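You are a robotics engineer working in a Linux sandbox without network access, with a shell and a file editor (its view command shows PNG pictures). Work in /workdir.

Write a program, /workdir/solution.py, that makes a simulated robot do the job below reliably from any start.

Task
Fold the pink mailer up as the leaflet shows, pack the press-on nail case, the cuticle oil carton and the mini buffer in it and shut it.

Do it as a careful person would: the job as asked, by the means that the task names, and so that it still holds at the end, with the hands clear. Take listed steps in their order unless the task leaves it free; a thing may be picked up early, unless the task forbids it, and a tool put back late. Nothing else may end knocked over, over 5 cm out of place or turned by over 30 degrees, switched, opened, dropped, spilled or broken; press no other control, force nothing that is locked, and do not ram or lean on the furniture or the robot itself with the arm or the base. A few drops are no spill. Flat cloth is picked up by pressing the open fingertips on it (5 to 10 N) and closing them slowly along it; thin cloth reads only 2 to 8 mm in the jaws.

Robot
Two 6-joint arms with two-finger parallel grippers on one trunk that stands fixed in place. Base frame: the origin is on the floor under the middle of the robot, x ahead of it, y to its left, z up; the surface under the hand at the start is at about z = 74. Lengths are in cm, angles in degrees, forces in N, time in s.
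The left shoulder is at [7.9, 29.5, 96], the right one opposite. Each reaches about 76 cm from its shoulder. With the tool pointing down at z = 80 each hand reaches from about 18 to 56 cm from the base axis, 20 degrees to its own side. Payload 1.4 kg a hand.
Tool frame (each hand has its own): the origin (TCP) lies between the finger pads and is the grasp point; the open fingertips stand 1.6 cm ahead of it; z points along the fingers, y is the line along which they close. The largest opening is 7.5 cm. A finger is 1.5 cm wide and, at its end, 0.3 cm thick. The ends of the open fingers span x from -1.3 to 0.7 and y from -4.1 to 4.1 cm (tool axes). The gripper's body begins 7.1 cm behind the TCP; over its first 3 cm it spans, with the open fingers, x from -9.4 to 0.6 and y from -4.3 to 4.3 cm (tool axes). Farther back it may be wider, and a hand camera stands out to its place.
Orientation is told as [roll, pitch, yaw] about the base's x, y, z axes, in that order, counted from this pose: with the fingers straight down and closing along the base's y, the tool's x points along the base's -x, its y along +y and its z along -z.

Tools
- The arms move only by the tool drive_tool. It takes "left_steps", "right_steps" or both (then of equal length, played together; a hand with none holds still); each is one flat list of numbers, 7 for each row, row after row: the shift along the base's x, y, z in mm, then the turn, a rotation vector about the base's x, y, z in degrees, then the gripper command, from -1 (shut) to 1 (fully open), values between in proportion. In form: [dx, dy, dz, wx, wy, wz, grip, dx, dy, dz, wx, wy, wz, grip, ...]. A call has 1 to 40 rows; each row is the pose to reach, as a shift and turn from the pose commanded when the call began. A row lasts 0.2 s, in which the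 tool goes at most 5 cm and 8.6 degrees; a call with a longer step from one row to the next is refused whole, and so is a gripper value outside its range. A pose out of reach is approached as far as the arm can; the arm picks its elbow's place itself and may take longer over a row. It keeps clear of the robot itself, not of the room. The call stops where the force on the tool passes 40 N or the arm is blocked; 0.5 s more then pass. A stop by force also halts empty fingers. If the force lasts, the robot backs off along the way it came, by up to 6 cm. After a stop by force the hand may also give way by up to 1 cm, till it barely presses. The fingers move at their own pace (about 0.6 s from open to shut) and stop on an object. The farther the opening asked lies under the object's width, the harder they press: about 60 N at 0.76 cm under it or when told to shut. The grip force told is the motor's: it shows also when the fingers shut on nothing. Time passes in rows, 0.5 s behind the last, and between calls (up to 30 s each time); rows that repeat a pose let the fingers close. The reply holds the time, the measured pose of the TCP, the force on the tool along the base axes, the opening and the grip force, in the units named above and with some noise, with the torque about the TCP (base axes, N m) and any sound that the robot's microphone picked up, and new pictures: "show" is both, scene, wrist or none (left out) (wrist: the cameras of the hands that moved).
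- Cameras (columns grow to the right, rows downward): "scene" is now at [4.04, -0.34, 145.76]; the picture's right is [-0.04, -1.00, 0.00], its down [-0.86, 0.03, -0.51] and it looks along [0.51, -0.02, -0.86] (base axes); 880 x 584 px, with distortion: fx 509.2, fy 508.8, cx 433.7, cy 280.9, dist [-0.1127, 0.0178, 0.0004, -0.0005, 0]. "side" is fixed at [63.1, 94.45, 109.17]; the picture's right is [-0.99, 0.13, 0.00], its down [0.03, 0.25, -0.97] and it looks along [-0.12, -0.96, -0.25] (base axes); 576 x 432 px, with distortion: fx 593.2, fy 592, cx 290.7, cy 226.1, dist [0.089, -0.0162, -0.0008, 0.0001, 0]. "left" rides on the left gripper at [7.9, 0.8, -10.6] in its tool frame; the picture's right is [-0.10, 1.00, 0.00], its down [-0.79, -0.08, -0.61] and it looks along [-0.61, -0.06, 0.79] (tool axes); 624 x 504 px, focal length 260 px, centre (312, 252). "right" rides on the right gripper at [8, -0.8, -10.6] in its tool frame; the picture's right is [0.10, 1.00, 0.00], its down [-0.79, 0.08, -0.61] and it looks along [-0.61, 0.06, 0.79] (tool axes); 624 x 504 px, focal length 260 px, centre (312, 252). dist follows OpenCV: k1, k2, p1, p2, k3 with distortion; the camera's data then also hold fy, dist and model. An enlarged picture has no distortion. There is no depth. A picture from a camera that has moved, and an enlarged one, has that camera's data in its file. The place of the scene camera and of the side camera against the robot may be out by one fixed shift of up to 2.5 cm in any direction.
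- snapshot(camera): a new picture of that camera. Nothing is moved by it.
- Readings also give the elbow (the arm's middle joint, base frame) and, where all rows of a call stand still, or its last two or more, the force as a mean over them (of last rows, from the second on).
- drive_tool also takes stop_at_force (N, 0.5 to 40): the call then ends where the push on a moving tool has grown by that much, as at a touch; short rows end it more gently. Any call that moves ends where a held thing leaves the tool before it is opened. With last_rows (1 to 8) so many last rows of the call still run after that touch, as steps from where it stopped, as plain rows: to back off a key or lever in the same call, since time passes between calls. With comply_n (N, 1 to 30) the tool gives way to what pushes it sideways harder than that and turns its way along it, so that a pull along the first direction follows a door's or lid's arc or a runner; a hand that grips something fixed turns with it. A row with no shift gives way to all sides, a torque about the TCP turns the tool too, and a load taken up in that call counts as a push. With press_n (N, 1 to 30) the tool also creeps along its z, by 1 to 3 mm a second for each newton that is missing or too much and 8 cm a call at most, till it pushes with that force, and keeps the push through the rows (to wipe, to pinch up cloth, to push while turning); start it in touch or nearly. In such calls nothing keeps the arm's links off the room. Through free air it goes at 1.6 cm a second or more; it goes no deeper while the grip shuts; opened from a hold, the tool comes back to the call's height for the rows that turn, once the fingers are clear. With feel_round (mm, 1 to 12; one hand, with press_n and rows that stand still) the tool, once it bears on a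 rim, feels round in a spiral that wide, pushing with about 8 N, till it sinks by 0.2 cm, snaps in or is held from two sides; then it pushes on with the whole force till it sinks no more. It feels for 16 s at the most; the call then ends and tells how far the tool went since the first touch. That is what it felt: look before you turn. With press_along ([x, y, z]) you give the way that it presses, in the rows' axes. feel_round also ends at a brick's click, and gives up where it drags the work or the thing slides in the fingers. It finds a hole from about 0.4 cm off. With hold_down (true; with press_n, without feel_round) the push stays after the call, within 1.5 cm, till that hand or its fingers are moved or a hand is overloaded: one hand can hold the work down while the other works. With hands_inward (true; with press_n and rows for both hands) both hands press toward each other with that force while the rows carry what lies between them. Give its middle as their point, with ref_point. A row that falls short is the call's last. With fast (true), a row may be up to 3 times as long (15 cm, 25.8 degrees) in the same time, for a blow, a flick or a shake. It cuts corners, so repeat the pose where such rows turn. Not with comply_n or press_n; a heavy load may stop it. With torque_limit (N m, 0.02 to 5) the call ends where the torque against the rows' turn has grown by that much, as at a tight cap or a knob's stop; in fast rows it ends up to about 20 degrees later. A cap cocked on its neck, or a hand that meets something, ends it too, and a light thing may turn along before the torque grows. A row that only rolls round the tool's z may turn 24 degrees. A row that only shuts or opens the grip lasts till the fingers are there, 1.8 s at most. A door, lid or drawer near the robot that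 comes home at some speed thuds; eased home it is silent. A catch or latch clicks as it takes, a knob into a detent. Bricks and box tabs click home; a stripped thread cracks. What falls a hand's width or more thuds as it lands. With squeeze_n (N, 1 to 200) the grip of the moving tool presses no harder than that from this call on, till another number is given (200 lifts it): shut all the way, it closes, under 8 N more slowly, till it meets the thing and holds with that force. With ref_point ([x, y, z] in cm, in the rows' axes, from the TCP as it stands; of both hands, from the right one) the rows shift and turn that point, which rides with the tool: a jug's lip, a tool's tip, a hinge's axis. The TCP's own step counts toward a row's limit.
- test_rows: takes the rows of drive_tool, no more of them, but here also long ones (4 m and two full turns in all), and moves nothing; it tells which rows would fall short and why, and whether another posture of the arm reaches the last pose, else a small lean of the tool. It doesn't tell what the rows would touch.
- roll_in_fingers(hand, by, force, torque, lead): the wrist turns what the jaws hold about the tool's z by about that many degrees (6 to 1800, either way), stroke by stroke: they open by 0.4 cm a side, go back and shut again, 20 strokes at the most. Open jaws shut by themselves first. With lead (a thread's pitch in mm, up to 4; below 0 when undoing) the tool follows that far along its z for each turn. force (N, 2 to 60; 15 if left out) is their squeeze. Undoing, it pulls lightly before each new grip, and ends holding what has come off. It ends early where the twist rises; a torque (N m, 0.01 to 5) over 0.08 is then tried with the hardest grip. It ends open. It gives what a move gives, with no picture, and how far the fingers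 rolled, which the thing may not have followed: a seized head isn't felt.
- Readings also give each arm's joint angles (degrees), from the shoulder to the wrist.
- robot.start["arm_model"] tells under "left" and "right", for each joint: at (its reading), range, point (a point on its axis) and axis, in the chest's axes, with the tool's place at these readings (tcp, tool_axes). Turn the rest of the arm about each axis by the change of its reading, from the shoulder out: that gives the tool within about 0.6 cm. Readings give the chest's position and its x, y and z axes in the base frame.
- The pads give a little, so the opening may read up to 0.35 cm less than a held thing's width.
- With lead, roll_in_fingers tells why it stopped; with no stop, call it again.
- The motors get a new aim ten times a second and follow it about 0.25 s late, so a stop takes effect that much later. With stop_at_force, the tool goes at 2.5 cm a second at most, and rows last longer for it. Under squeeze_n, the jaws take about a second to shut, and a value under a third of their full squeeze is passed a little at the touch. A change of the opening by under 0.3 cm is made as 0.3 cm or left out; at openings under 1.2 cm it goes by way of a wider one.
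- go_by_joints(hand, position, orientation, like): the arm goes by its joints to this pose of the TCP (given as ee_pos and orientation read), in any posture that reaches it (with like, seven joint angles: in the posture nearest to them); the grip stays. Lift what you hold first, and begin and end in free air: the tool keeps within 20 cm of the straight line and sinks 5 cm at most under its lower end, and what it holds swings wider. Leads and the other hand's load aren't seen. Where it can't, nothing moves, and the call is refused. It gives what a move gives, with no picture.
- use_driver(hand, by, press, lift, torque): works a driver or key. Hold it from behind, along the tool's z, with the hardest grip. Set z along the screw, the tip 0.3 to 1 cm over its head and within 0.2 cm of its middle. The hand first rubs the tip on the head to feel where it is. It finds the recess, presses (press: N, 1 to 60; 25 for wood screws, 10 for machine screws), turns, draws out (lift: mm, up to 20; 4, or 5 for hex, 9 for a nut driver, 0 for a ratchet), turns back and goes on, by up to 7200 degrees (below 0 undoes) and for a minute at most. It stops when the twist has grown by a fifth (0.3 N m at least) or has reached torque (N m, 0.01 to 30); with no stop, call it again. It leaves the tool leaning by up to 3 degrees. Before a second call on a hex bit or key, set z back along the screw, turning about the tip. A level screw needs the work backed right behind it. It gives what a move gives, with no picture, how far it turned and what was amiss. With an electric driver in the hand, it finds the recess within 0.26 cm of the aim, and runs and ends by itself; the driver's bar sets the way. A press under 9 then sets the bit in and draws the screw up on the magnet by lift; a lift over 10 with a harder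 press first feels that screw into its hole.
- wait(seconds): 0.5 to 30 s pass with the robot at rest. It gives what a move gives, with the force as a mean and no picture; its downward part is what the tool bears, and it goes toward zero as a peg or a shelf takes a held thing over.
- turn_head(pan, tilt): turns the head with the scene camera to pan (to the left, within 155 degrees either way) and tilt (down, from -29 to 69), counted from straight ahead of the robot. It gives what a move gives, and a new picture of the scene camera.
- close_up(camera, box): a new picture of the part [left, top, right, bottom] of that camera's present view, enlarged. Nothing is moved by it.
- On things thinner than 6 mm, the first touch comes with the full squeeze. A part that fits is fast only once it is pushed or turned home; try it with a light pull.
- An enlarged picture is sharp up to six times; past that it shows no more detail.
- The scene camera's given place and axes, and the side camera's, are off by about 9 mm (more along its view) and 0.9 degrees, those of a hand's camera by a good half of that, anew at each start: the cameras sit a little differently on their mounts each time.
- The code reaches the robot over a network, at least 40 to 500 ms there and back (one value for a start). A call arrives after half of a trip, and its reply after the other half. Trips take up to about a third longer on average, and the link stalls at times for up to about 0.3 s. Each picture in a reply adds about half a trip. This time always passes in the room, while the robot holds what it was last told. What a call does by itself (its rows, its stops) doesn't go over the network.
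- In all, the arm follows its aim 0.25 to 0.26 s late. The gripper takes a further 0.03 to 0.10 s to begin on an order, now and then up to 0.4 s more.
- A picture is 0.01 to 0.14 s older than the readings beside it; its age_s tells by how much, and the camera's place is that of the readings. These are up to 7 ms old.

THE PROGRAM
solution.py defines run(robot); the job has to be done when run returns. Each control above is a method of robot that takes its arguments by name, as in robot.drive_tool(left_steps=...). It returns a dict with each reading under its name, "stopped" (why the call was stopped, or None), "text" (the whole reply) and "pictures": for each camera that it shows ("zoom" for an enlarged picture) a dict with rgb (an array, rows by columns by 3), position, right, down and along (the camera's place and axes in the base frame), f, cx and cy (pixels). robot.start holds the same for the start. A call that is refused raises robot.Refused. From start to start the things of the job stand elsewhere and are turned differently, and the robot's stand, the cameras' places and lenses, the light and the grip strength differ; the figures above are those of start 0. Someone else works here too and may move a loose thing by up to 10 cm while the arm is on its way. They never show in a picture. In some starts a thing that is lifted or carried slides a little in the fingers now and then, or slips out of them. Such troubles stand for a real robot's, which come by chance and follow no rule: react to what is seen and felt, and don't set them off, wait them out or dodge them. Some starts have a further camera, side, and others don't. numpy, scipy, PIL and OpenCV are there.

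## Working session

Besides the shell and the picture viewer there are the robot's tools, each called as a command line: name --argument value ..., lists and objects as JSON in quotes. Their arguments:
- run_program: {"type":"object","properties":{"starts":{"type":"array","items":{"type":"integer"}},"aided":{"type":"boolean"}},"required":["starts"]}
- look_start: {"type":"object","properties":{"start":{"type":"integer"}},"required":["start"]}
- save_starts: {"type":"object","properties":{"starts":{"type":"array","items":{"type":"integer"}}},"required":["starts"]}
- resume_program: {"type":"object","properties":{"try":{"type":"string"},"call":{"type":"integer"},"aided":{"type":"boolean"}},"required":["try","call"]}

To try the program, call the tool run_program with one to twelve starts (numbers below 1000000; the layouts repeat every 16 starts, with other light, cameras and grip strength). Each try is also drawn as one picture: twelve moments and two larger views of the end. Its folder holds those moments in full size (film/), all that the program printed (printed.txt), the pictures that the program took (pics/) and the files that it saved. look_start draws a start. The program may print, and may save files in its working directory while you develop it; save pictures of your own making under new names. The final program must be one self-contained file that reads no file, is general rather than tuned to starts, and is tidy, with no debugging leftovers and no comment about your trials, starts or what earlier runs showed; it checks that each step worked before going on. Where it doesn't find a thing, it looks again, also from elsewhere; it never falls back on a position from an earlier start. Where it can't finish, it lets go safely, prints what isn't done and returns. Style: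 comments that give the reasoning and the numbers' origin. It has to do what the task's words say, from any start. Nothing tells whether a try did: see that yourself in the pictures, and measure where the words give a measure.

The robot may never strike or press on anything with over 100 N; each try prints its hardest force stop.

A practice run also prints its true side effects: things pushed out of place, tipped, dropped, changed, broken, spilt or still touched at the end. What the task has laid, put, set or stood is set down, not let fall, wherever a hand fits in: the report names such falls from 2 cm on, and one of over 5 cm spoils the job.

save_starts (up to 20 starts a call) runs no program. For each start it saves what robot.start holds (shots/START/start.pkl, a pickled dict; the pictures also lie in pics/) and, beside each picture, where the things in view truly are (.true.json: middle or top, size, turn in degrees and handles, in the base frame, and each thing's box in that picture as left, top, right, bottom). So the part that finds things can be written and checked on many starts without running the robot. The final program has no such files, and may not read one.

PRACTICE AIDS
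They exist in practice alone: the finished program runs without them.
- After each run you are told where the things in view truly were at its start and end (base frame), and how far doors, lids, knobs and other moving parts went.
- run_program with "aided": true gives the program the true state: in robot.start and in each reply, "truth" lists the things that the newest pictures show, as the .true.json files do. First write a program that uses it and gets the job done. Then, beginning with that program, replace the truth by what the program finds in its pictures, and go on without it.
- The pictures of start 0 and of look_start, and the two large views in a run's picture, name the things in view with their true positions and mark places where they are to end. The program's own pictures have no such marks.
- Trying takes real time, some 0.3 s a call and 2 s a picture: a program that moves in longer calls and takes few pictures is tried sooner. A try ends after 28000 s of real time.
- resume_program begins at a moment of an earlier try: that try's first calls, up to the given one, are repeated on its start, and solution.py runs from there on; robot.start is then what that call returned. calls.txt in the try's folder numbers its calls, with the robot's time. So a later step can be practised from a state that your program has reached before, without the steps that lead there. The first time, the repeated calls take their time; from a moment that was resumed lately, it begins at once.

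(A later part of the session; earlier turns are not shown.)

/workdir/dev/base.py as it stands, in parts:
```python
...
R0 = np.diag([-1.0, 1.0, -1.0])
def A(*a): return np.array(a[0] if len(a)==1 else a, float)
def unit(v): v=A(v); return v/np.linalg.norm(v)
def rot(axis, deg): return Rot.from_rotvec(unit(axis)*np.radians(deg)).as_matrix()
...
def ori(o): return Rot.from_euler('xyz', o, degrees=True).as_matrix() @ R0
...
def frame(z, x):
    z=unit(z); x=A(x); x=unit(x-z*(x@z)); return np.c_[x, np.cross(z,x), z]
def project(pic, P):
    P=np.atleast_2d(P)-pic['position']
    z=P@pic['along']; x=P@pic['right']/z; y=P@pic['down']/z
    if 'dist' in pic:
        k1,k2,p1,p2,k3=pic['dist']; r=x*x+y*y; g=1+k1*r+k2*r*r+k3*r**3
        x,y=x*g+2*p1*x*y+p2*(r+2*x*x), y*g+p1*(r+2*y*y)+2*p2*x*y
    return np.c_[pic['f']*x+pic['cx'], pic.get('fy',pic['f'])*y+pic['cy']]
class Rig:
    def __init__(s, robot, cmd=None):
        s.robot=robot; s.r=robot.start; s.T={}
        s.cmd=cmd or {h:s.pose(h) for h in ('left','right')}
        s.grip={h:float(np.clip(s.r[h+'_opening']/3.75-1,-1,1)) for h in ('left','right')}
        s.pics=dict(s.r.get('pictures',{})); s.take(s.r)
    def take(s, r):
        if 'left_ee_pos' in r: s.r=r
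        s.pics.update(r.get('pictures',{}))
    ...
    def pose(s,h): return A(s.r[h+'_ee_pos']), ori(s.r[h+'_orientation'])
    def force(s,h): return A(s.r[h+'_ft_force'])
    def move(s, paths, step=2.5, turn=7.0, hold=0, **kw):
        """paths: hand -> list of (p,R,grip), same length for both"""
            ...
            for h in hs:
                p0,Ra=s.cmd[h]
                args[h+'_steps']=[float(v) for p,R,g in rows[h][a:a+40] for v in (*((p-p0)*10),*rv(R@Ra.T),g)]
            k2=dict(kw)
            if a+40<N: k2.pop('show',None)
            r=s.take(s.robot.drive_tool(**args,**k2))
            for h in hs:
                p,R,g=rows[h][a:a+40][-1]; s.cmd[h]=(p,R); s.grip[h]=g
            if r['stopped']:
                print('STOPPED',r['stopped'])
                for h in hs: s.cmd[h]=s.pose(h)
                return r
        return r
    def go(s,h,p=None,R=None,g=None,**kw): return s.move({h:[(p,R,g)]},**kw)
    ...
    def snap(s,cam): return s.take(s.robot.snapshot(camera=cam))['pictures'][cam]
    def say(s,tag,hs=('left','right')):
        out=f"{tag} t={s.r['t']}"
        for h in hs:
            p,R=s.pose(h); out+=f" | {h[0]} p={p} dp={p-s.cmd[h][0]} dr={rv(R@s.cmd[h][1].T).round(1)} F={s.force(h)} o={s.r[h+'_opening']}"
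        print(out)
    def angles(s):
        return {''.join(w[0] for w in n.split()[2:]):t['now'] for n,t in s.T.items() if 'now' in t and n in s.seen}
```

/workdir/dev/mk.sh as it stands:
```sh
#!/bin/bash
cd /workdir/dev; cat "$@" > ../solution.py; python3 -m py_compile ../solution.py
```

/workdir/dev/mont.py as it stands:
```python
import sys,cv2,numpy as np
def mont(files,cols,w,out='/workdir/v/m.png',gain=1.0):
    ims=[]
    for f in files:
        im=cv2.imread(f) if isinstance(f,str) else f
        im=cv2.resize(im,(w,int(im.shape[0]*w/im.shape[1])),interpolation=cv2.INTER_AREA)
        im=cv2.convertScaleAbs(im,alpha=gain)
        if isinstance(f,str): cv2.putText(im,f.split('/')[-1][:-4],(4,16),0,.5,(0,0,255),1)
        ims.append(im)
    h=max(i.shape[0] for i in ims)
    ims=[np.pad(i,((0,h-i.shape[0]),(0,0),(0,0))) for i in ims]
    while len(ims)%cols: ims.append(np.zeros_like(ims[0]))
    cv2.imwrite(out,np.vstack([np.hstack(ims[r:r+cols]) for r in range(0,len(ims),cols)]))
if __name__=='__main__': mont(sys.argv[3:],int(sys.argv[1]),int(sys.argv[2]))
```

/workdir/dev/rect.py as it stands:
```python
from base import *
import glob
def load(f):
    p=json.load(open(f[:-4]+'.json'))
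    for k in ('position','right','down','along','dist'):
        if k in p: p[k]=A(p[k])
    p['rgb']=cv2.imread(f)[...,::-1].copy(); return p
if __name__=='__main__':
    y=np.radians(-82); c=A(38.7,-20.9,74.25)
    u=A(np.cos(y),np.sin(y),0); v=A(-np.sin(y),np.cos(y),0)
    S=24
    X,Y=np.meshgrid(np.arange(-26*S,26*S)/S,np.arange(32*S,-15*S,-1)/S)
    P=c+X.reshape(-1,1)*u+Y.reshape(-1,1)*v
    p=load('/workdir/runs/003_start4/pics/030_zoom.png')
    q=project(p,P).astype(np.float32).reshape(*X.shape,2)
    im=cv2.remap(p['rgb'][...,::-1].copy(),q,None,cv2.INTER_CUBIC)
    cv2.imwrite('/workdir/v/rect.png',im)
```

run_program --starts '[4]'

```text
start 4: the program ran to its end; ended at 18 s after 14 calls; force stops 0; side effects: none; picture: runs/004_start4/film.png
truly, at the start (base frame, cm): pink mailer middle [38.7, -20.9, 74.1], turned -82.0 degrees; press-on nail case middle [40.8, 8.5, 75.2], turned 139.0 degrees; pink mailer inside top [39.1, -20.9, 74.3], turned -82.0 degrees; cuticle oil carton middle [45.6, 14.0, 75.2], turned 139.0 degrees; mini buffer middle [49.2, 18.2, 75.2], turned 139.0 degrees; pink mailer left front ear middle [28.2, -10.1, 74.1], turned to -0.0 degrees (shut 90.0, open 0.0); pink mailer front wall middle [29.7, -22.2, 74.1], turned to 0.0 degrees (shut 90.0, open 0.0); pink mailer left outer wall middle [36.9, -8.1, 74.1], turned to -0.0 degrees (shut 90.0, open 0.0); pink mailer left wall top middle [36.4, -4.6, 74.1], turned to 0.0 degrees (shut 90.0, open 0.0); pink mailer left inner wall middle [36.0, -1.2, 74.1], turned to 0.0 degrees (shut 90.0, open 0.0); pink mailer right front ear middle [31.5, -34.2, 74.1], turned to -0.0 degrees (shut 90.0, open 0.0); pink mailer left back ear middle [45.8, -7.7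, 74.1], turned to 0.0 degrees (shut 90.0, open 0.0); pink mailer back wall middle [47.6, -19.7, 74.1], turned to -0.0 degrees (shut 90.0, open 0.0); pink mailer right outer wall middle [40.4, -33.8, 74.1], turned to -0.0 degrees (shut 90.0, open 0.0); pink mailer right wall top middle [40.9, -37.3, 74.1], turned to 0.0 degrees (shut 90.0, open 0.0); pink mailer right back ear middle [49.1, -31.7, 74.1], turned to 0.0 degrees (shut 90.0, open 0.0)
truly, at the end (base frame, cm): pink mailer middle [38.7, -20.9, 74.1], turned -82.0 degrees; press-on nail case middle [40.8, 8.5, 75.2], turned 139.0 degrees; pink mailer inside top [39.1, -20.9, 74.3], turned -82.0 degrees; cuticle oil carton middle [45.6, 14.0, 75.2], turned 139.0 degrees; mini buffer middle [49.2, 18.2, 75.2], turned 139.0 degrees; pink mailer right front ear middle [31.5, -34.2, 74.1], turned to -0.0 degrees (shut 90.0, open 0.0); pink mailer right wall top middle [40.9, -37.3, 74.1], turned to 0.0 degrees (shut 90.0, open 0.0); pink mailer right outer wall middle [40.4, -33.8, 74.1], turned to -0.0 degrees (shut 90.0, open 0.0); pink mailer right inner wall middle [41.4, -40.7, 74.1], turned to 0.0 degrees (shut 90.0, open 0.0); pink mailer front wall middle [29.7, -22.2, 74.1], turned to 0.0 degrees (shut 90.0, open 0.0); pink mailer right back ear middle [49.1, -31.7, 74.1], turned to 0.0 degrees (shut 90.0, open 0.0); pink mailer back wall middle [47.6, -19.7, 74.1], turned to -0.0 degrees (shut 90.0, open 0.0); pink mailer right lid wing middle [58.0, -29.4, 74.1], turned to 0.0 degrees (shut 90.0, open 0.0); pink mailer left front ear middle [28.2, -10.1, 74.1], turned to -0.0 degrees (shut 90.0, open 0.0); pink mailer left outer wall middle [36.9, -8.1, 74.1], turned to -0.0 degrees (shut 90.0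, open 0.0); pink mailer lid middle [56.4, -18.5, 74.1], turned to -0.0 degrees (shut 90.0, open 0.0)
truly, parts that move: pink mailer left front ear turns from 90 (shut) to 0 (open) degrees: -0 at the start, -0 to -0 on the way, -0 at the end; pink mailer front wall turns from 90 (shut) to 0 (open) degrees: 0 at the start, 0 to 0 on the way, 0 at the end; pink mailer left outer wall turns from 90 (shut) to 0 (open) degrees: -0 at the start, -0 to -0 on the way, -0 at the end; pink mailer left wall top turns from 90 (shut) to 0 (open) degrees: 0 at the start, 0 to 0 on the way, 0 at the end; pink mailer left inner wall turns from 90 (shut) to 0 (open) degrees: 0 at the start, 0 to 0 on the way, 0 at the end; pink mailer right front ear turns from 90 (shut) to 0 (open) degrees: -0 at the start, -0 to -0 on the way, -0 at the end; pink mailer left back ear turns from 90 (shut) to 0 (open) degrees: 0 at the start, 0 to 0 on the way, 0 at the end; pink mailer back wall turns from 90 (shut) to 0 (open) degrees: -0 at the start, -0 to -0 on the way, -0 at the end
yaw 0 t=4.6 | r p=[ 34.16 -37.46  91.61] dp=[0.16 0.54 0.61] dr=[ 0.6 -1.  -0.6] F=[1.  2.  3.6] o=7.51
[-2.2, 19.7, 0.0, 100.0, 69.8, 100.9, -47.6] 
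yaw 0 t=6.9 | r p=[ 34.13 -37.47  91.56] dp=[0.13 0.53 0.56] dr=[ 0.6 -0.9 -0.6] F=[-0.2  1.   2.7] o=0.0
[-2.3, 19.7, 0.0, 100.1, 69.7, 100.9, -47.7] 
yaw -90 t=11.2 | r p=[ 34.25 -37.58  90.63] dp=[ 0.25  0.42 -0.37] dr=[0.9 0.4 1.3] F=[ 3.8  0.4 -0.7] o=0.0
[-12.1, 22.5, 0.0, 96.1, 69.8, 102.7, 30.5] 
yaw -90 t=13.5 | r p=[ 34.26 -37.58  90.63] dp=[ 0.26  0.42 -0.37] dr=[0.9 0.3 1.1] F=[ 5.5 -0.3  0.9] o=7.51
[-12.1, 22.4, 0.0, 96.1, 69.8, 102.7, 30.7] 
t: 17.7
left_ee_pos: [25.13, 45.04, 99.98]
left_orientation: [0.1, 0.9, 0.5]
left_ft_force: [4.0, 1.0, 2.3]
left_ft_torque: [-0.01, 0.09, 0.06]
left_opening: 7.51
left_grasp_force: 0.0
left_joint angles: [-32.3, 2.2, 0.0, 98.0, 80.5, 90.6, -31.8]
left_elbow: [8.6, 31.6, 122.41]
right_ee_pos: [33.78, -38.14, 90.74]
right_orientation: [-3.8, -4.1, -139.3]
right_ft_force: [5.3, -1.7, 0.2]
right_ft_torque: [-0.03, 0.12, 0.13]
right_opening: 7.51
right_grasp_force: 0.0
right_joint angles: [-23.0, 6.2, 0.0, 114.3, 64.7, 92.0, 116.6]
right_elbow: [10.5, -31.9, 122.21]
right hand out of reach, approached as far as the arm can: row 16 (row 16: joint 6 at its end (1 is at the shoulder); short by 0.2 cm and 9.0 degrees)
right joints allow a turn about the tool's z of: [0.0, -250.0]
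chest position: [0.01, 0.01, 96.01]
chest axes: [[1.0, 0.0, 0.0], [0.0, 1.0, 0.0], [0.0, 0.0, 1.0]]
head pan, tilt: [-2.4, 59.0]
```

View /workdir/v/rect.png

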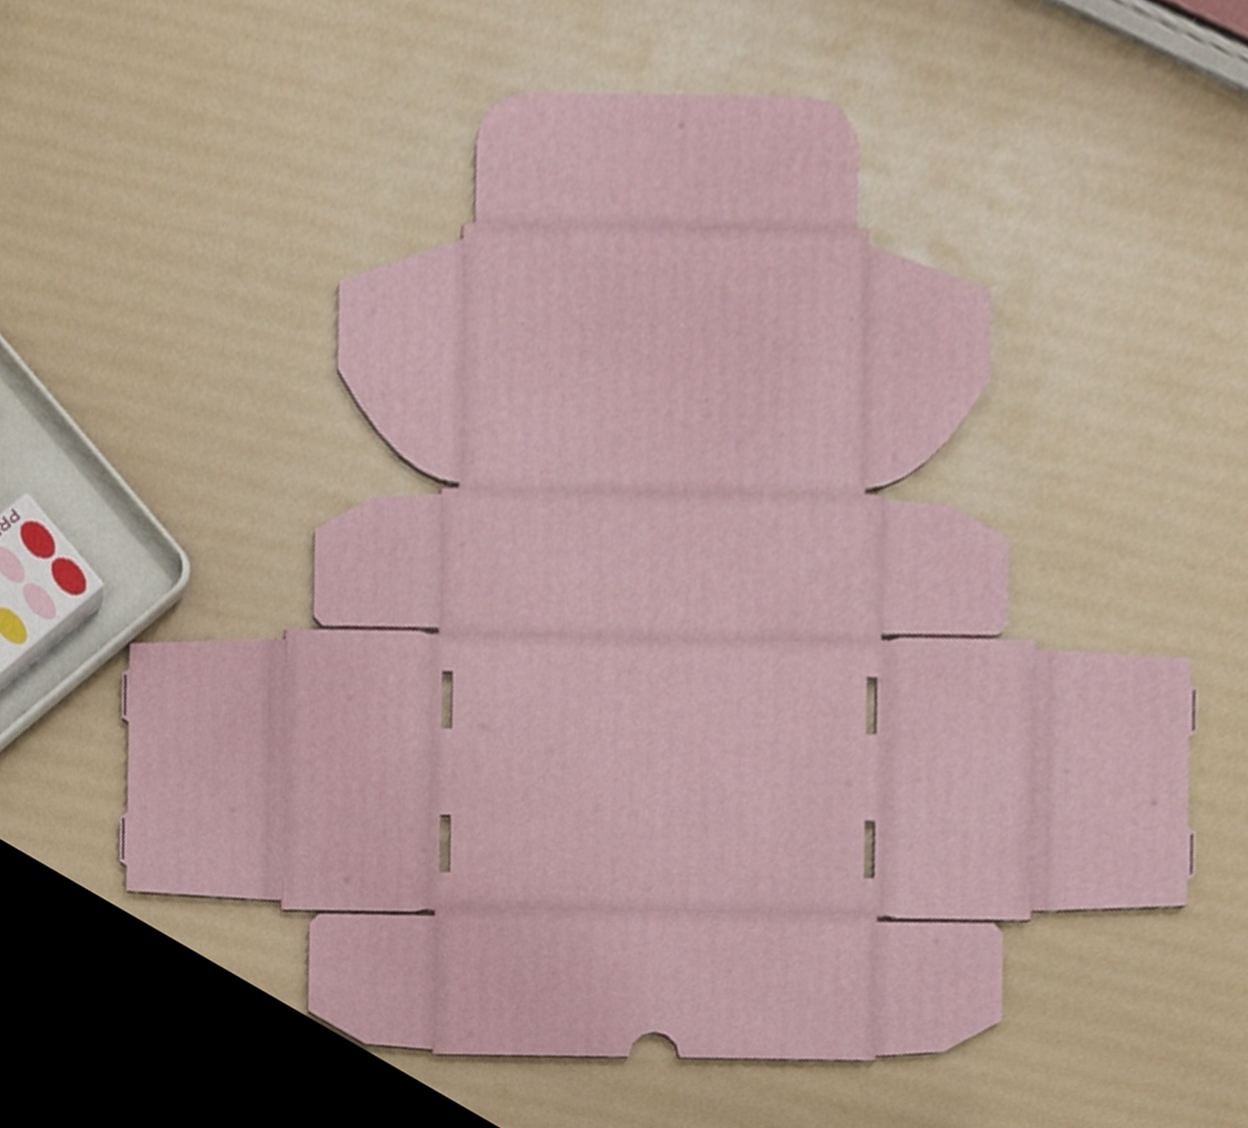

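```bash
cd /workdir/dev; cat > t.py <<'E'
from base import *
import mont
out=pickle.load(open('/workdir/runs/004_start4/grip.pkl','rb'))
ims=[]
for i,((p,R),z,z2) in enumerate(out):
    a=R[:,1] if i<2 else R[:,0]
    S=30
    X,Y=np.meshgrid(np.arange(-13*S,13*S)/S,np.arange(-19*S,4*S)/S)
    off=0 if i!=3 else 0
    P=p+X.reshape(-1,1)*a+Y.reshape(-1,1)*R[:,2]
    q=project(z,P).astype(np.float32).reshape(*X.shape,2)
    im=cv2.remap(z['rgb'][...,::-1].copy(),q,None,cv2.INTER_CUBIC)
    im=(255*(im/255.)**.5).astype(np.uint8)
    for k in range(-12,13,2):
        cv2.line(im,((k+13)*S,0),((k+13)*S,23*S),(0,0,255) if k==0 else (0,160,0),1); cv2.putText(im,str(k),((k+13)*S+2,12),0,.4,(255,0,0),1)
    for k in range(-18,4,2):
        cv2.line(im,(0,(k+19)*S),(26*S,(k+19)*S),(0,0,255) if k==0 else (0,160,0),1); cv2.putText(im,str(k),(2,(k+19)*S-2),0,.4,(255,0,0),1)
    ims.append(im)
mont.mont(ims,2,780)
E
python3 t.py
```

```text
(no output)
```

View /workdir/v/m.png

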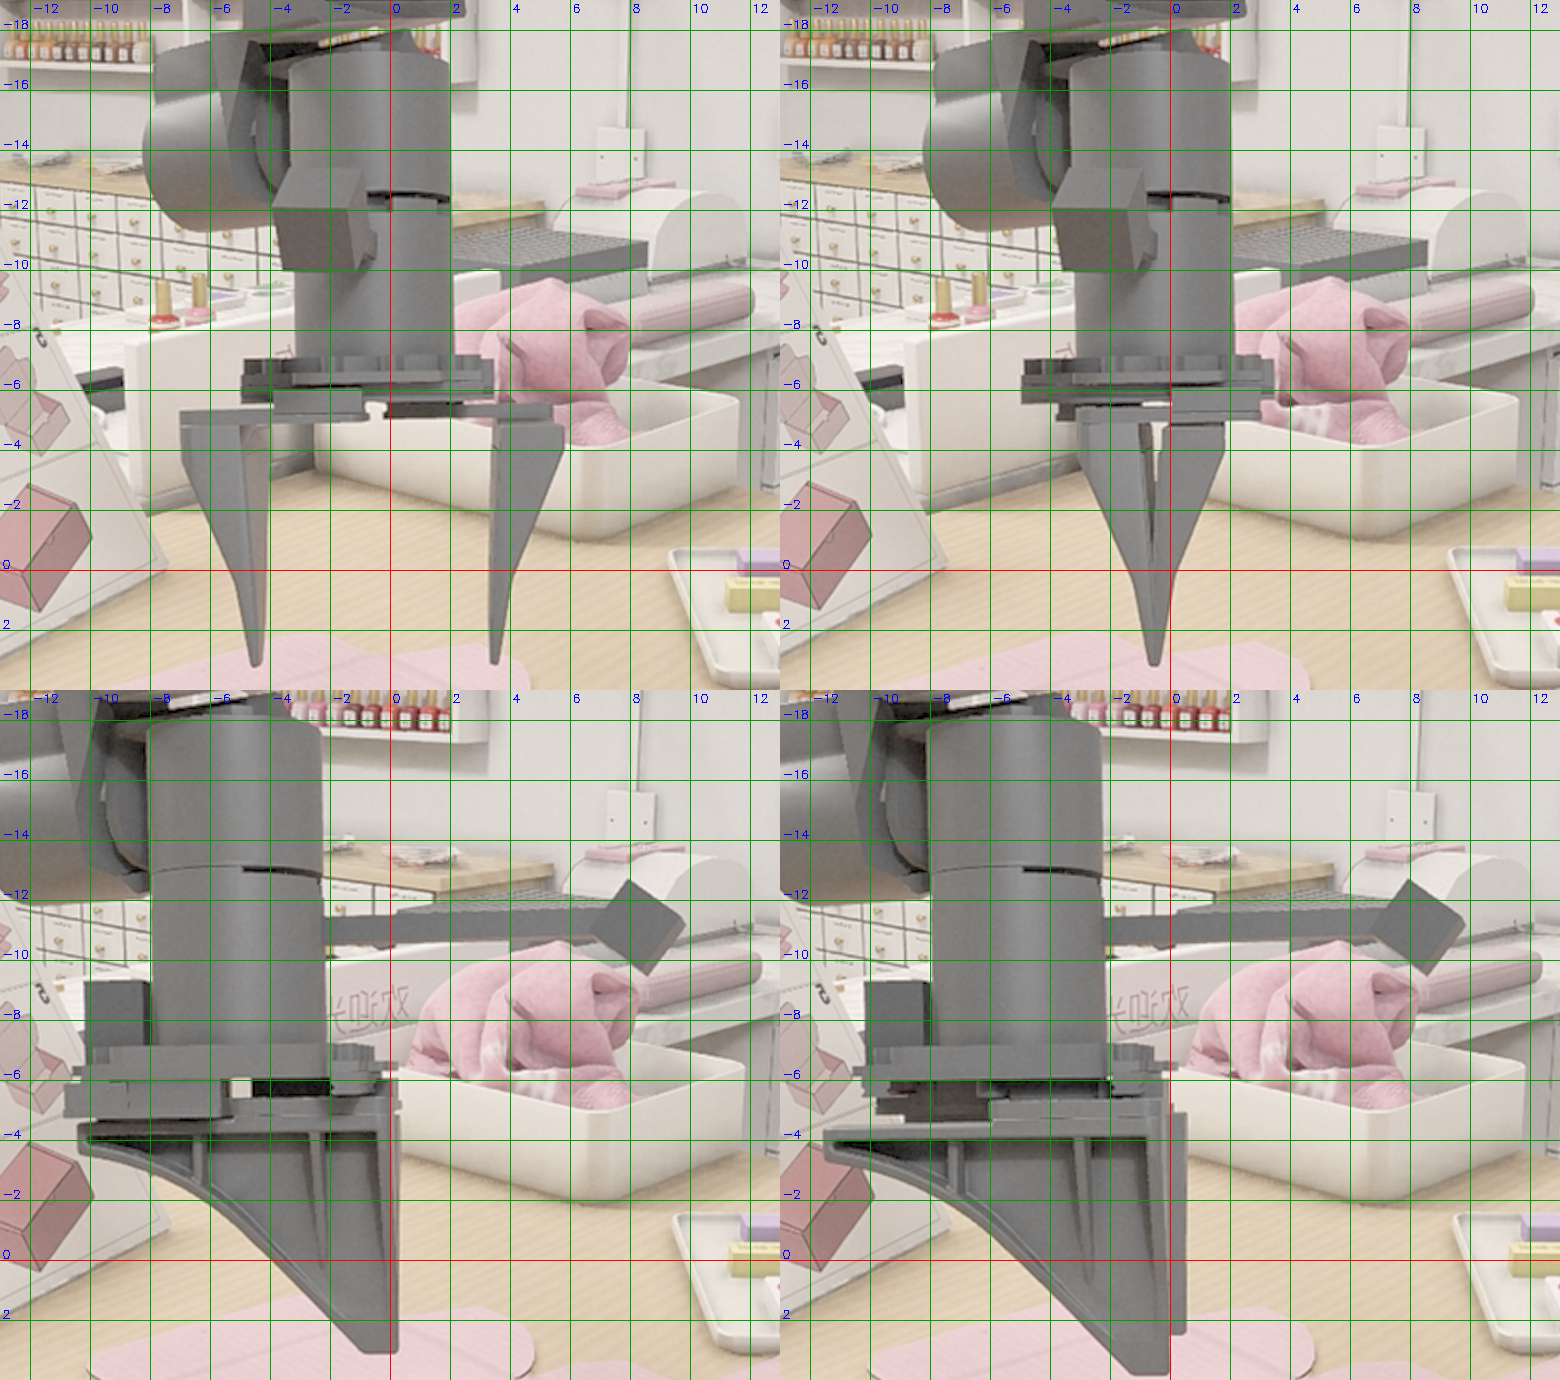

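```bash
cd /workdir/dev
cat > kin.py <<'E'
class Kin:
    """Closed-form arm model from robot.start['arm_model']."""
    def __init__(s, m, chest=(0,0,96)):
        P=A(m['point'])+chest; ax=A(m['axis']); q=A(m['at']); s.lim=A(m['range'])[[0,1,3,4,5,6]]
        s.P,s.ax,s.q0=P[[0,1,3,4,5,6]],ax[[0,1,3,4,5,6]],q[[0,1,3,4,5,6]]
        s.tcp=A(m['tcp'])+chest; s.R=Rot.from_matrix(A(m['tool_axes']).T).as_matrix()
    def fk(s,q):
        R=np.eye(3); t=np.zeros(3); pts=[]; axs=[]
        for P,a,d in zip(s.P,s.ax,A(q)-s.q0):
            pts.append(R@P+t); axs.append(R@unit(a)); Q=rot(a,d); t=t+R@(P-Q@P); R=R@Q
        return R@s.tcp+t, R@s.R, A(pts), A(axs)
E
cat > t.py <<'E'
from base import *
exec(open('kin.py').read())
from rect import load
s=pickle.load(open('../shots/14/start.pkl','rb'))
for h in ('left','right'):
    k=Kin(s['arm_model'][h])
    p,R,P,ax=k.fk([0,0,90,0,90,0]); print(h,p);print(R);print(np.c_[P,ax])
p=load('../shots/14/pics/000_scene.png')
def ray(p,uv):
    K=np.array([[p['f'],0,p['cx']],[0,p.get('fy',p['f']),p['cy']],[0,0,1]])
    x,y=cv2.undistortPoints(A([[uv]]),K,p.get('dist',np.zeros(5)))[0,0]
    return p['right']*x+p['down']*y+p['along']
for z in (86,88,90):
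    print(z,[ (p['position']+ray(p,uv)*(z-p['position'][2])/ray(p,uv)[2]) for uv in [(125,367),(745,372),(90,548),(782,556),(435,530),(195,470),(680,468)]])
E
python3 t.py
```

```text
left [ 56.52  29.99 124.01]
[[ 0.  0.  1.]
 [-0.  1. -0.]
 [-1. -0.  0.]]
[[  6.    30.    91.91   0.     0.    -1.  ]
 [  8.    30.    96.     0.     1.     0.  ]
 [  8.01  30.   122.4    0.     1.    -0.  ]
 [ 32.5   29.99 128.4    0.     1.    -0.  ]
 [ 39.89  30.   132.35  -0.     0.     1.  ]
 [ 43.43  30.   128.41  -1.     0.    -0.  ]]
right [ 56.53 -29.99 124.01]
[[ 0. -0.  1.]
 [ 0.  1.  0.]
 [-1.  0.  0.]]
[[  6.   -30.    91.91   0.     0.     1.  ]
 [  8.   -30.    96.    -0.     1.     0.  ]
 [  7.99 -30.   122.4   -0.     1.     0.  ]
 [ 32.5  -30.   128.41  -0.     1.     0.  ]
 [ 39.9  -30.   132.36   0.     0.    -1.  ]
 [ 43.43 -30.   128.41   1.     0.     0.  ]]
86 [array([15.93, 42.72, 86.  ]), array([ 16.7 , -42.28,  86.  ]), array([-6.76, 41.74, 86.  ]), array([ -6.28, -42.35,  86.  ]), array([-2.22, -0.11, 86.  ]), array([ 3.32, 29.79, 86.  ]), array([  4.55, -30.58,  86.  ])]
88 [array([15.49, 41.27, 88.  ]), array([ 16.24, -40.84,  88.  ]), array([-6.43, 40.33, 88.  ]), array([ -5.97, -40.91,  88.  ]), array([-2.04, -0.1 , 88.  ]), array([ 3.31, 28.79, 88.  ]), array([  4.5 , -29.54,  88.  ])]
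90 [array([15.05, 39.83, 90.  ]), array([ 15.77, -39.4 ,  90.  ]), array([-6.1 , 38.91, 90.  ]), array([ -5.65, -39.47,  90.  ]), array([-1.87, -0.09, 90.  ]), array([ 3.29, 27.78, 90.  ]), array([  4.44, -28.5 ,  90.  ])]
```

```bash
cd /workdir/dev; cat > kin.py <<'E'
LIM=A([[-148,173],[-88,118],[2,175],[-88,88],[2,178],[-118,118]])
def ik(h,p,R):
    """returns joints (6), margin (deg, <0 infeasible), points shoulder, elbow, j4, wrist"""
    sg=1 if h=='right' else -1
    b=A(6,-30*sg,96); W=A(p)-16.63*R[:,2]-4.39*R[:,0]
    az=np.arctan2(W[1]-b[1],W[0]-b[0]); er=A(np.cos(az),np.sin(az),0); et=A(-er[1],er[0],0); ez=A(0,0,1)
    z=R[:,2]; ph=np.arctan2(-z[2],z@er); lat=np.arcsin(np.clip(z@et,-1,1))
    d=er*np.cos(ph)-ez*np.sin(ph); up=er*np.sin(ph)+ez*np.cos(ph)
    J4=W-7.39*d; S=b+2*er; r=(J4-S)@er; hh=(J4-S)[2]; L=np.hypot(r,hh)
    a1,a2,off=26.4,np.hypot(24.5,6),np.arctan2(6,24.5)
    over=L-(a1+a2); L=min(L,a1+a2-1e-6)
    al=np.arccos(np.clip((a1*a1+L*L-a2*a2)/(2*a1*L),-1,1)); be=np.arccos(np.clip((a1*a1+a2*a2-L*L)/(2*a1*a2),-1,1))
    q2=np.pi/2-np.arctan2(hh,r)-al; q3=np.pi-be+off; q4=ph-q2-(q3-np.pi/2)
    x0=-up; q6=np.arctan2(np.cross(x0,R[:,0])@z,x0@R[:,0])
    q=np.degrees([sg*az,q2,q3,q4,np.pi/2-sg*lat,sg*q6])
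    m=min((q-LIM[:,0]).min(),(LIM[:,1]-q).min(),-over*8)
    return q,m,A([S,S+a1*(er*np.sin(q2)+ez*np.cos(q2)),J4,W])
UP=A(0,0,1)
def tool(lean_dir,lean,xdir):
    l=np.radians(lean); return frame(-UP*np.cos(l)-unit(lean_dir)*np.sin(l),xdir)
class Mailer:
    def __init__(s,c,yaw):
        s.c=A(c[0],c[1],74); s.R=rot(UP,yaw); s.u,s.v=s.R[:,0],s.R[:,1]; s.yaw=yaw
    def at(s,u,v,z=0): return s.c+s.R@A(u,v,z)
    def local(s,p): return s.R.T@(A(p)-s.c)
def tcp_for(tip,R,local=(0,0,1.6)): return A(tip)-R@A(local)
def low_for(tip,R,op=0):
    """TCP that puts the lowest corner of the finger ends at the height of tip, their middle over tip"""
    p=tcp_for(tip,R); return p+UP*(0.6*abs(R[2,0])+(0.3+op/2)*abs(R[2,1]))
E
cat > t.py <<'E'
from base import *
exec(open('kin.py').read())
print(ik('right',[34.25,-37.58,90.63],R0)[:2])
print(ik('right',[33.78,-38.14,90.74],ori([-3.8,-4.1,-139.3]))[:2],[-23.0, 6.2, 114.3, 64.7, 92.0, 116.6])
print(ik('left',[25.28,44.84,99.87],ori([-0.3,1.9,0.8]))[:2],[-31.8, 3.3, 97.3, 81.2, 90.7, -31.0])
M=Mailer((37.9,-7.5),-111)
R=tool(-M.u,25,-M.v); print(ik('left',low_for(M.at(-4,1,0),R),R)[:2])
R=tool(-M.v,20,M.u); print(ik('right',low_for(M.at(5,-13,0),R),R))
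E
python3 t.py
cat > e2.py <<'E'
def run(robot):
    g=Rig(robot)
    m=g.T['pink mailer']; M=Mailer(m['centre'],m['yaw'])
    RL=tool(-M.u,25,-M.v); RR=tool(-M.v,20,M.u)
    g.move({'left':[(low_for(M.at(-4,1,12),RL),RL,-1),(low_for(M.at(-4,1,1.5),RL),RL,-1)],
            'right':[(low_for(M.at(6,-13.5,12),RR),RR,-1),(low_for(M.at(6,-13.5,1.5),RR),RR,-1)]},hold=2,show='both')
    g.say('above'); print(g.angles())
    for h in ('left','right'):
        for i in range(8):
            p,R=g.cmd[h]; g.go(h,p-UP*0.35,hold=1); g.say('down',[h]); print('   tip height',(g.pose(h)[0]-low_for(M.at(0,0,0),g.pose(h)[1]))[2].round(2))
    p,R=g.cmd['right']; g.go('right',p+UP*0.8,hold=1,show='both'); g.say('up',['right'])
    for i in range(7):
        p,R=g.cmd['right']; g.go('right',p+M.v*0.35,hold=1); g.say('in',['right']); print(M.local(g.pose('right')[0]+g.pose('right')[1][:,2]*1.6),g.angles().get('fw'),g.T['pink mailer']['centre'])
    g.snap('right')
    for i in range(8):
        p,R=g.cmd['right']; g.go('right',p+UP*0.35+M.v*0.03*i,hold=1); g.say('up',['right']); print(M.local(g.pose('right')[0]+g.pose('right')[1][:,2]*1.6),g.angles().get('fw'),g.T['pink mailer']['centre'])
    g.snap('right'); print(g.angles())
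E
./mk.sh base.py kin.py e2.py
```

```text
(array([-13.07,  15.84, 103.44,  60.72,  90.  , -13.07]), np.float64(27.277896310976317))
(array([-22.98,   6.19, 114.34,  64.69,  91.98, 116.55]), np.float64(1.4505752499901092)) [-23.0, 6.2, 114.3, 64.7, 92.0, 116.6]
(array([-31.77,   3.32,  97.32,  81.15,  90.72, -30.95]), np.float64(6.850601416069367)) [-31.8, 3.3, 97.3, 81.2, 90.7, -31.0]
(array([34.73, 64.44, 61.18, 48.06, 65.76, 15.08]), np.float64(34.84491964501433))
(array([ 64.54,  32.08, 123.21,  23.09, 109.94,  -4.75]), np.float64(51.79465814279101), array([[  6.86, -28.19,  96.  ],
       [ 12.89, -15.53, 118.37],
       [ 19.63,  -1.37,  98.62],
       [ 19.72,  -1.18,  91.23]]))
```

run_program --starts '[12]' --aided true

```text
start 12: the program ran to its end; ended at 47 s after 35 calls; force stops 0; side effects: none; picture: runs/005_start12/film.png
truly, at the start (base frame, cm): pink mailer middle [37.9, -7.5, 74.1], turned -111.0 degrees; press-on nail case middle [72.3, 16.5, 75.2], turned -54.0 degrees; pink mailer inside top [38.2, -7.6, 74.3], turned -111.0 degrees; cuticle oil carton middle [66.5, 12.3, 75.2], turned -54.0 degrees; mini buffer middle [61.9, 9.1, 75.2], turned -54.0 degrees; pink mailer front wall middle [29.5, -4.2, 74.1], turned to 0.0 degrees (shut 90.0, open 0.0); pink mailer right front ear middle [25.2, -15.5, 74.1], turned to -0.0 degrees (shut 90.0, open 0.0); pink mailer right outer wall middle [33.2, -19.6, 74.1], turned to -0.0 degrees (shut 90.0, open 0.0); pink mailer right wall top middle [31.9, -22.8, 74.1], turned to 0.0 degrees (shut 90.0, open 0.0); pink mailer left front ear middle [33.9, 7.1, 74.1], turned to -0.0 degrees (shut 90.0, open 0.0); pink mailer left inner wall middle [45.1, 11.1, 74.1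], turned to 0.0 degrees (shut 90.0, open 0.0); pink mailer back wall middle [46.3, -10.7, 74.1], turned to -0.0 degrees (shut 90.0, open 0.0); pink mailer left wall top middle [43.8, 7.9, 74.1], turned to 0.0 degrees (shut 90.0, open 0.0); pink mailer right back ear middle [41.8, -22.0, 74.1], turned to 0.0 degrees (shut 90.0, open 0.0); pink mailer right inner wall middle [30.7, -26.0, 74.1], turned to 0.0 degrees (shut 90.0, open 0.0); pink mailer left outer wall middle [42.6, 4.7, 74.1], turned to -0.0 degrees (shut 90.0, open 0.0)
truly, at the end (base frame, cm): pink mailer middle [37.9, -7.5, 74.1], turned -111.0 degrees; press-on nail case middle [72.3, 16.5, 75.2], turned -54.0 degrees; pink mailer inside top [38.2, -7.6, 74.3], turned -111.0 degrees; cuticle oil carton middle [66.5, 12.3, 75.2], turned -54.0 degrees; mini buffer middle [61.9, 9.1, 75.2], turned -54.0 degrees; pink mailer left outer wall middle [42.6, 4.7, 74.1], turned to -0.0 degrees (shut 90.0, open 0.0); pink mailer right front ear middle [25.2, -15.5, 74.1], turned to -0.0 degrees (shut 90.0, open 0.0); pink mailer front wall middle [29.5, -4.2, 74.1], turned to 0.0 degrees (shut 90.0, open 0.0); pink mailer left back ear middle [50.6, 0.6, 74.1], turned to 0.0 degrees (shut 90.0, open 0.0); pink mailer left wall top middle [43.8, 7.9, 74.1], turned to 0.0 degrees (shut 90.0, open 0.0); pink mailer back wall middle [46.3, -10.7, 74.1], turned to -0.0 degrees (shut 90.0, open 0.0); pink mailer left front ear middle [33.9, 7.1, 74.1], turned to -0.0 degrees (shut 90.0, open 0.0); pink mailer left inner wall middle [45.1, 11.1, 74.1], turned to 0.0 degrees (shut 90.0, open 0.0); pink mailer right outer wall middle [33.2, -19.6, 74.1], turned to -0.0 degrees (shut 90.0, open 0.0); pink mailer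 right wall top middle [31.9, -22.8, 74.1], turned to 0.0 degrees (shut 90.0, open 0.0); pink mailer left lid wing middle [58.7, -3.7, 74.1], turned to 0.0 degrees (shut 90.0, open 0.0)
truly, parts that move: pink mailer front wall turns from 90 (shut) to 0 (open) degrees: 0 at the start, 0 to 0 on the way, 0 at the end; pink mailer right front ear turns from 90 (shut) to 0 (open) degrees: -0 at the start, -0 to -0 on the way, -0 at the end; pink mailer right outer wall turns from 90 (shut) to 0 (open) degrees: -0 at the start, -0 to -0 on the way, -0 at the end; pink mailer right wall top turns from 90 (shut) to 0 (open) degrees: 0 at the start, 0 to 0 on the way, 0 at the end; pink mailer left front ear turns from 90 (shut) to 0 (open) degrees: -0 at the start, -0 to -0 on the way, -0 at the end; pink mailer left inner wall turns from 90 (shut) to 0 (open) degrees: 0 at the start, 0 to 0 on the way, 0 at the end; pink mailer back wall turns from 90 (shut) to 0 (open) degrees: -0 at the start, -0 to -0 on the way, -0 at the end; pink mailer left wall top turns from 90 (shut) to 0 (open) degrees: 0 at the start, 0 to 0 on the way, 0 at the end
   tip height 6.27
up t=26.0 | r p=[22.65 -7.8  81.94] dp=[0.01 0.27 6.83] dr=[ 1.3  0.2 -1.1] F=[0.2 0.2 0.1] o=0.0
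in t=27.7 | r p=[22.78 -7.87 81.95] dp=[-0.18  0.32  6.84] dr=[ 1.2  0.3 -0.9] F=[0.3 1.2 0.7] o=0.0
[  5.75 -13.45   6.44] 0.0 [37.9, -7.5, 74.1]
in t=29.0 | r p=[22.9  -7.94 81.94] dp=[-0.39  0.38  6.83] dr=[ 0.9  0.4 -0.4] F=[-1.4  1.9 -1.3] o=0.0
[  5.77 -13.32   6.43] 0.0 [37.9, -7.5, 74.1]
in t=30.3 | r p=[23.22 -8.15 81.94] dp=[-0.4   0.29  6.83] dr=[ 0.7  0.5 -0.4] F=[-1.6  1.   0.2] o=0.0
[  5.86 -12.94   6.43] 0.0 [37.9, -7.5, 74.1]
in t=31.6 | r p=[23.62 -8.43 81.97] dp=[-0.32  0.14  6.86] dr=[ 0.4  0.6 -0.5] F=[-1.3  1.9  0.5] o=0.0
[  5.99 -12.47   6.46] 0.0 [37.9, -7.5, 74.1]
in t=32.9 | r p=[23.83 -8.59 81.99] dp=[-0.44  0.1   6.88] dr=[ 0.3  0.7 -0.4] F=[-0.9  2.3 -0.2] o=0.0
[  6.06 -12.22   6.48] 0.0 [37.9, -7.5, 74.1]
in t=34.1 | r p=[24.11 -8.8  82.02] dp=[-0.49  0.02  6.91] dr=[ 0.1  0.7 -0.4] F=[-0.6  2.9  0.4] o=0.0
[  6.16 -11.88   6.51] 0.0 [37.9, -7.5, 74.1]
in t=35.4 | r p=[24.34 -8.96 82.  ] dp=[-0.58 -0.01  6.89] dr=[-0.1  0.8 -0.4] F=[-0.9  1.7 -0.2] o=0.0
[  6.24 -11.61   6.49] 0.0 [37.9, -7.5, 74.1]
up t=37.2 | r p=[24.4  -9.04 82.04] dp=[-0.52 -0.09  6.58] dr=[-0.2  0.8 -0.4] F=[-0.1  1.5 -2.1] o=0.0
[  6.29 -11.52   6.53] 0.0 [37.9, -7.5, 74.1]
up t=38.6 | r p=[24.39 -9.09 82.06] dp=[-0.56 -0.13  6.25] dr=[-0.3  0.9 -0.4] F=[-1.3  1.5 -3.1] o=0.0
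[  6.35 -11.51   6.55] 0.0 [37.9, -7.5, 74.1]
up t=39.9 | r p=[24.3  -9.34 82.28] dp=[-0.71 -0.36  6.12] dr=[-0.8  1.2 -0.4] F=[-0.9  0.9 -3.6] o=0.0
[  6.63 -11.51   6.77] 0.0 [37.9, -7.5, 74.1]
up t=41.2 | r p=[24.46 -9.4  82.55] dp=[-0.63 -0.39  6.04] dr=[-0.8  1.2 -0.4] F=[-1.4  0.6 -5.2] o=0.0
[  6.63 -11.34   7.04] 0.0 [37.9, -7.5, 74.1]
up t=42.5 | r p=[24.6  -9.34 82.9 ] dp=[-0.6  -0.29  6.04] dr=[-0.7  1.1 -0.4] F=[-2.4  0.8 -3.9] o=0.0
[  6.52 -11.23   7.39] 0.0 [37.9, -7.5, 74.1]
up t=44.0 | r p=[24.73 -9.43 83.24] dp=[-0.61 -0.32  6.03] dr=[-0.8  1.2 -0.3] F=[-1.9  1.9 -3.2] o=0.0
[  6.56 -11.08   7.73] 0.0 [37.9, -7.5, 74.1]
up t=45.3 | r p=[24.87 -9.49 83.57] dp=[-0.64 -0.32  6.01] dr=[-0.7  1.1 -0.3] F=[-1.   0.6 -3.7] o=0.0
[  6.56 -10.93   8.06] 0.0 [37.9, -7.5, 74.1]
up t=46.5 | r p=[25.16 -9.56 83.88] dp=[-0.55 -0.31  5.97] dr=[-0.8  1.1 -0.4] F=[-1.7  0.9 -4.4] o=0.0
[  6.52 -10.63   8.37] 0.0 [37.9, -7.5, 74.1]
{'fw': 0.0, 'rfe': -0.0, 'row': -0.0, 'rwt': 0.0, 'lfe': -0.0, 'liw': 0.0, 'bw': -0.0, 'lwt': 0.0, 'low': -0.0, 'lbe': 0.0, 'llw': 0.0}
```

```bash
cd /workdir; head -12 runs/005_start12/printed.txt | cut -c1-220;  sed -n 15,22p runs/005_start12/printed.txt | cut -c1-220; python3 dev/mont.py 3 520 $(ls runs/005_start12/pics/*png | sed -n 5,10p)
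```

```text
above t=3.4 | l p=[40.86 -3.18 84.79] dp=[0.35 0.31 7.71] dr=[ 0.6 -0.7  1. ] F=[1.4 0.8 2. ] o=0.0 | r p=[22.56 -8.   84.82] dp=[-0.08  0.07  7.71] dr=[ 0.8  0.7 -1.4] F=[ 1.2 -0.6  2.9] o=0.0
{'fw': 0.0, 'rfe': -0.0, 'row': -0.0, 'rwt': 0.0, 'lfe': -0.0, 'liw': 0.0, 'bw': -0.0, 'lwt': 0.0, 'low': -0.0, 'lbe': 0.0, 'llw': 0.0}
down t=5.3 | l p=[41.04 -3.31 84.24] dp=[0.53 0.18 7.51] dr=[ 0.2 -1.1  1. ] F=[ 1.1 -0.3  2. ] o=0.0
   tip height 8.65
down t=6.7 | l p=[41.13 -3.37 84.18] dp=[0.62 0.12 7.8 ] dr=[ 0.1 -1.3  1. ] F=[-0.3  0.7  2.6] o=0.0
   tip height 8.59
down t=8.0 | l p=[41.19 -3.42 83.77] dp=[0.68 0.07 7.74] dr=[ 0.  -1.4  1. ] F=[1.6 0.1 3.1] o=0.0
   tip height 8.18
down t=9.3 | l p=[41.21 -3.4  83.46] dp=[0.7  0.09 7.78] dr=[-0.  -1.5  1. ] F=[0.7 0.7 2.9] o=0.0
   tip height 7.87
down t=10.5 | l p=[41.04 -3.31 83.05] dp=[0.53 0.18 7.72] dr=[ 0.2 -1.2  1. ] F=[-1.1  1.7  3.1] o=0.0
   tip height 7.46
down t=13.1 | l p=[41.23 -3.42 82.45] dp=[0.72 0.07 7.82] dr=[-0.1 -1.6  1. ] F=[-0.5  0.4  3.6] o=0.0
   tip height 6.85
down t=14.4 | l p=[41.18 -3.44 82.02] dp=[0.67 0.05 7.74] dr=[ 0.  -1.4  1. ] F=[-0.1  0.6  2.9] o=0.0
   tip height 6.43
down t=15.7 | r p=[22.72 -7.66 84.44] dp=[0.08 0.41 7.68] dr=[ 1.5  0.3 -1.3] F=[0.8 0.6 3.6] o=0.0
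   tip height 8.82
down t=17.0 | r p=[22.71 -7.74 84.13] dp=[0.07 0.33 7.72] dr=[ 1.6  0.1 -1.3] F=[0.6 0.3 2.7] o=0.0
   tip height 8.51
```

View /workdir/v/m.png

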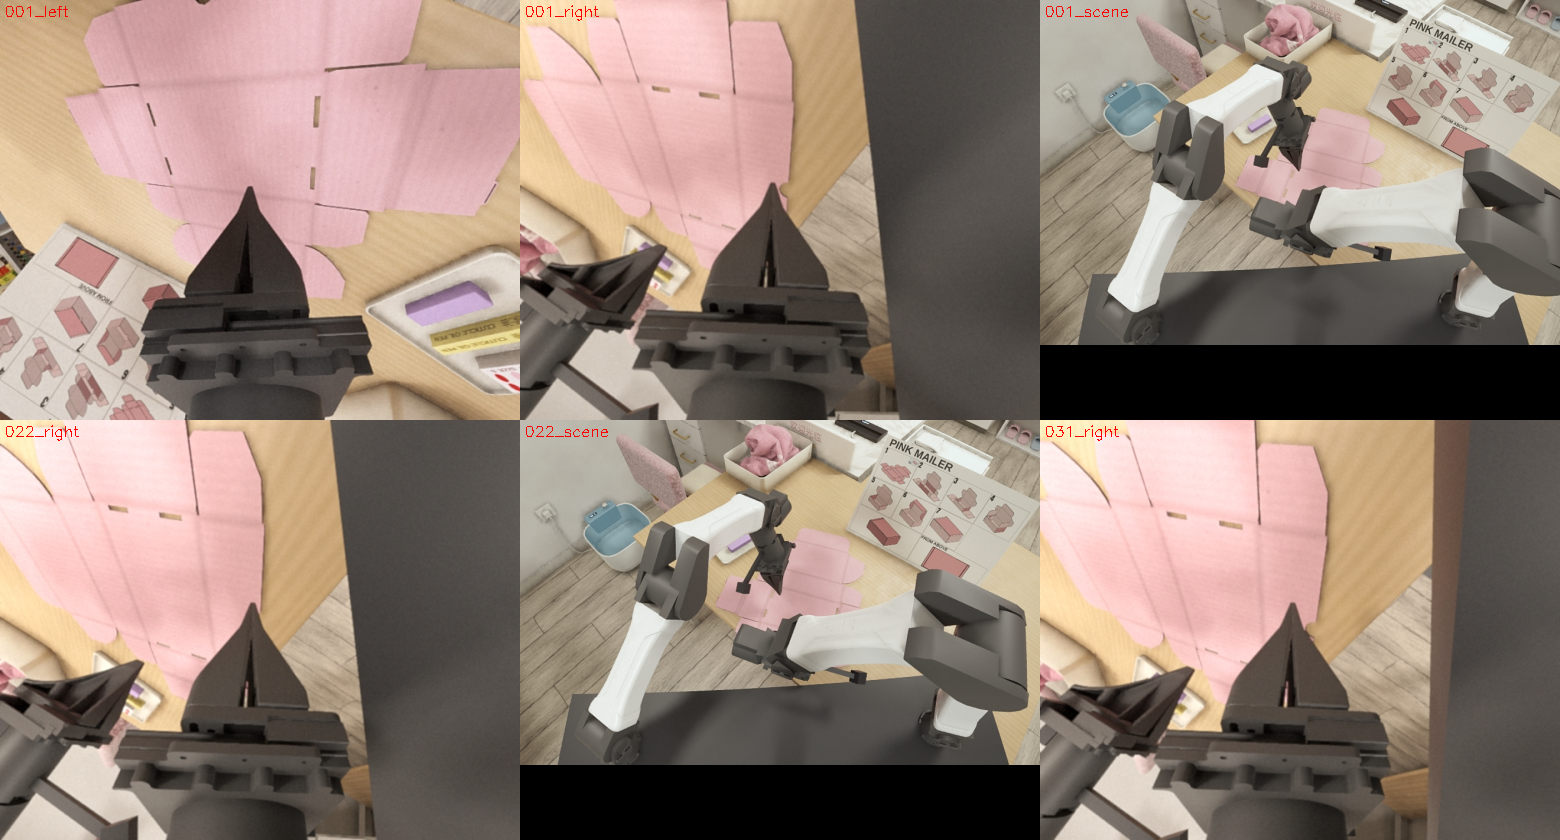

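```bash
cd /workdir/dev; python3 - <<'E'
s=open('base.py').read()
s=s.replace("""            if r['stopped']:
                print('STOPPED',r['stopped'])
""","""            ex=extra(r)
            if ex: print('   >>',ex)
            if r['stopped'] or 'short by' in ex or 'approached' in ex:
                r['short']=True
                if r['stopped']: print('STOPPED',r['stopped'])
""")
s=s.replace("class Rig:","""def extra(r):
    return ' / '.join(l for l in r['text'].split('\\n') if not l.startswith(('t:','left_','right_','chest','head pan','left joints allow','right joints allow','picture','truth')) and l.strip())
class Rig:""")
open('base.py','w').write(s)
E
cat > e2.py <<'E'
def run(robot):
    g=Rig(robot)
    m=g.T['pink mailer']; M=Mailer(m['centre'],m['yaw'])
    RR=tool(M.u,25,-M.v); RL=tool(-M.v,20,-M.u)
    g.move({'right':[(low_for(M.at(5,2,12),RR),RR,-1),(low_for(M.at(5,2,1.5),RR),RR,-1)],
            'left':[(low_for(M.at(-6,-13.5,12),RL),RL,-1),(low_for(M.at(-6,-13.5,1.5),RL),RL,-1)]},hold=2,show='both')
    g.say('above'); print(g.angles())
    def tip(h): p,R=g.pose(h); return M.local(p-low_for(A(0,0,0),R))
    def rep(t,h): print(t,h,tip(h),'dp',M.R.T@(g.pose(h)[0]-g.cmd[h][0]),'F',M.R.T@g.force(h),g.angles().get('fw'),g.T['pink mailer']['centre'])
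    for h,n in (('right',7),('left',5)):
        for i in range(n):
            p,R=g.cmd[h]; g.go(h,p-UP*0.4,hold=1); rep('down',h)
    h='left'
    for i in range(7):
        p,R=g.cmd[h]; g.go(h,p+M.v*0.35,hold=1); rep('in',h)
    g.snap(h)
    for i in range(8):
        p,R=g.cmd[h]; g.go(h,p+UP*0.35+M.v*0.03*i,hold=1); rep('up',h)
    g.snap(h); print(g.angles())
E
./mk.sh base.py kin.py e2.py
```

```text
(no output)
```

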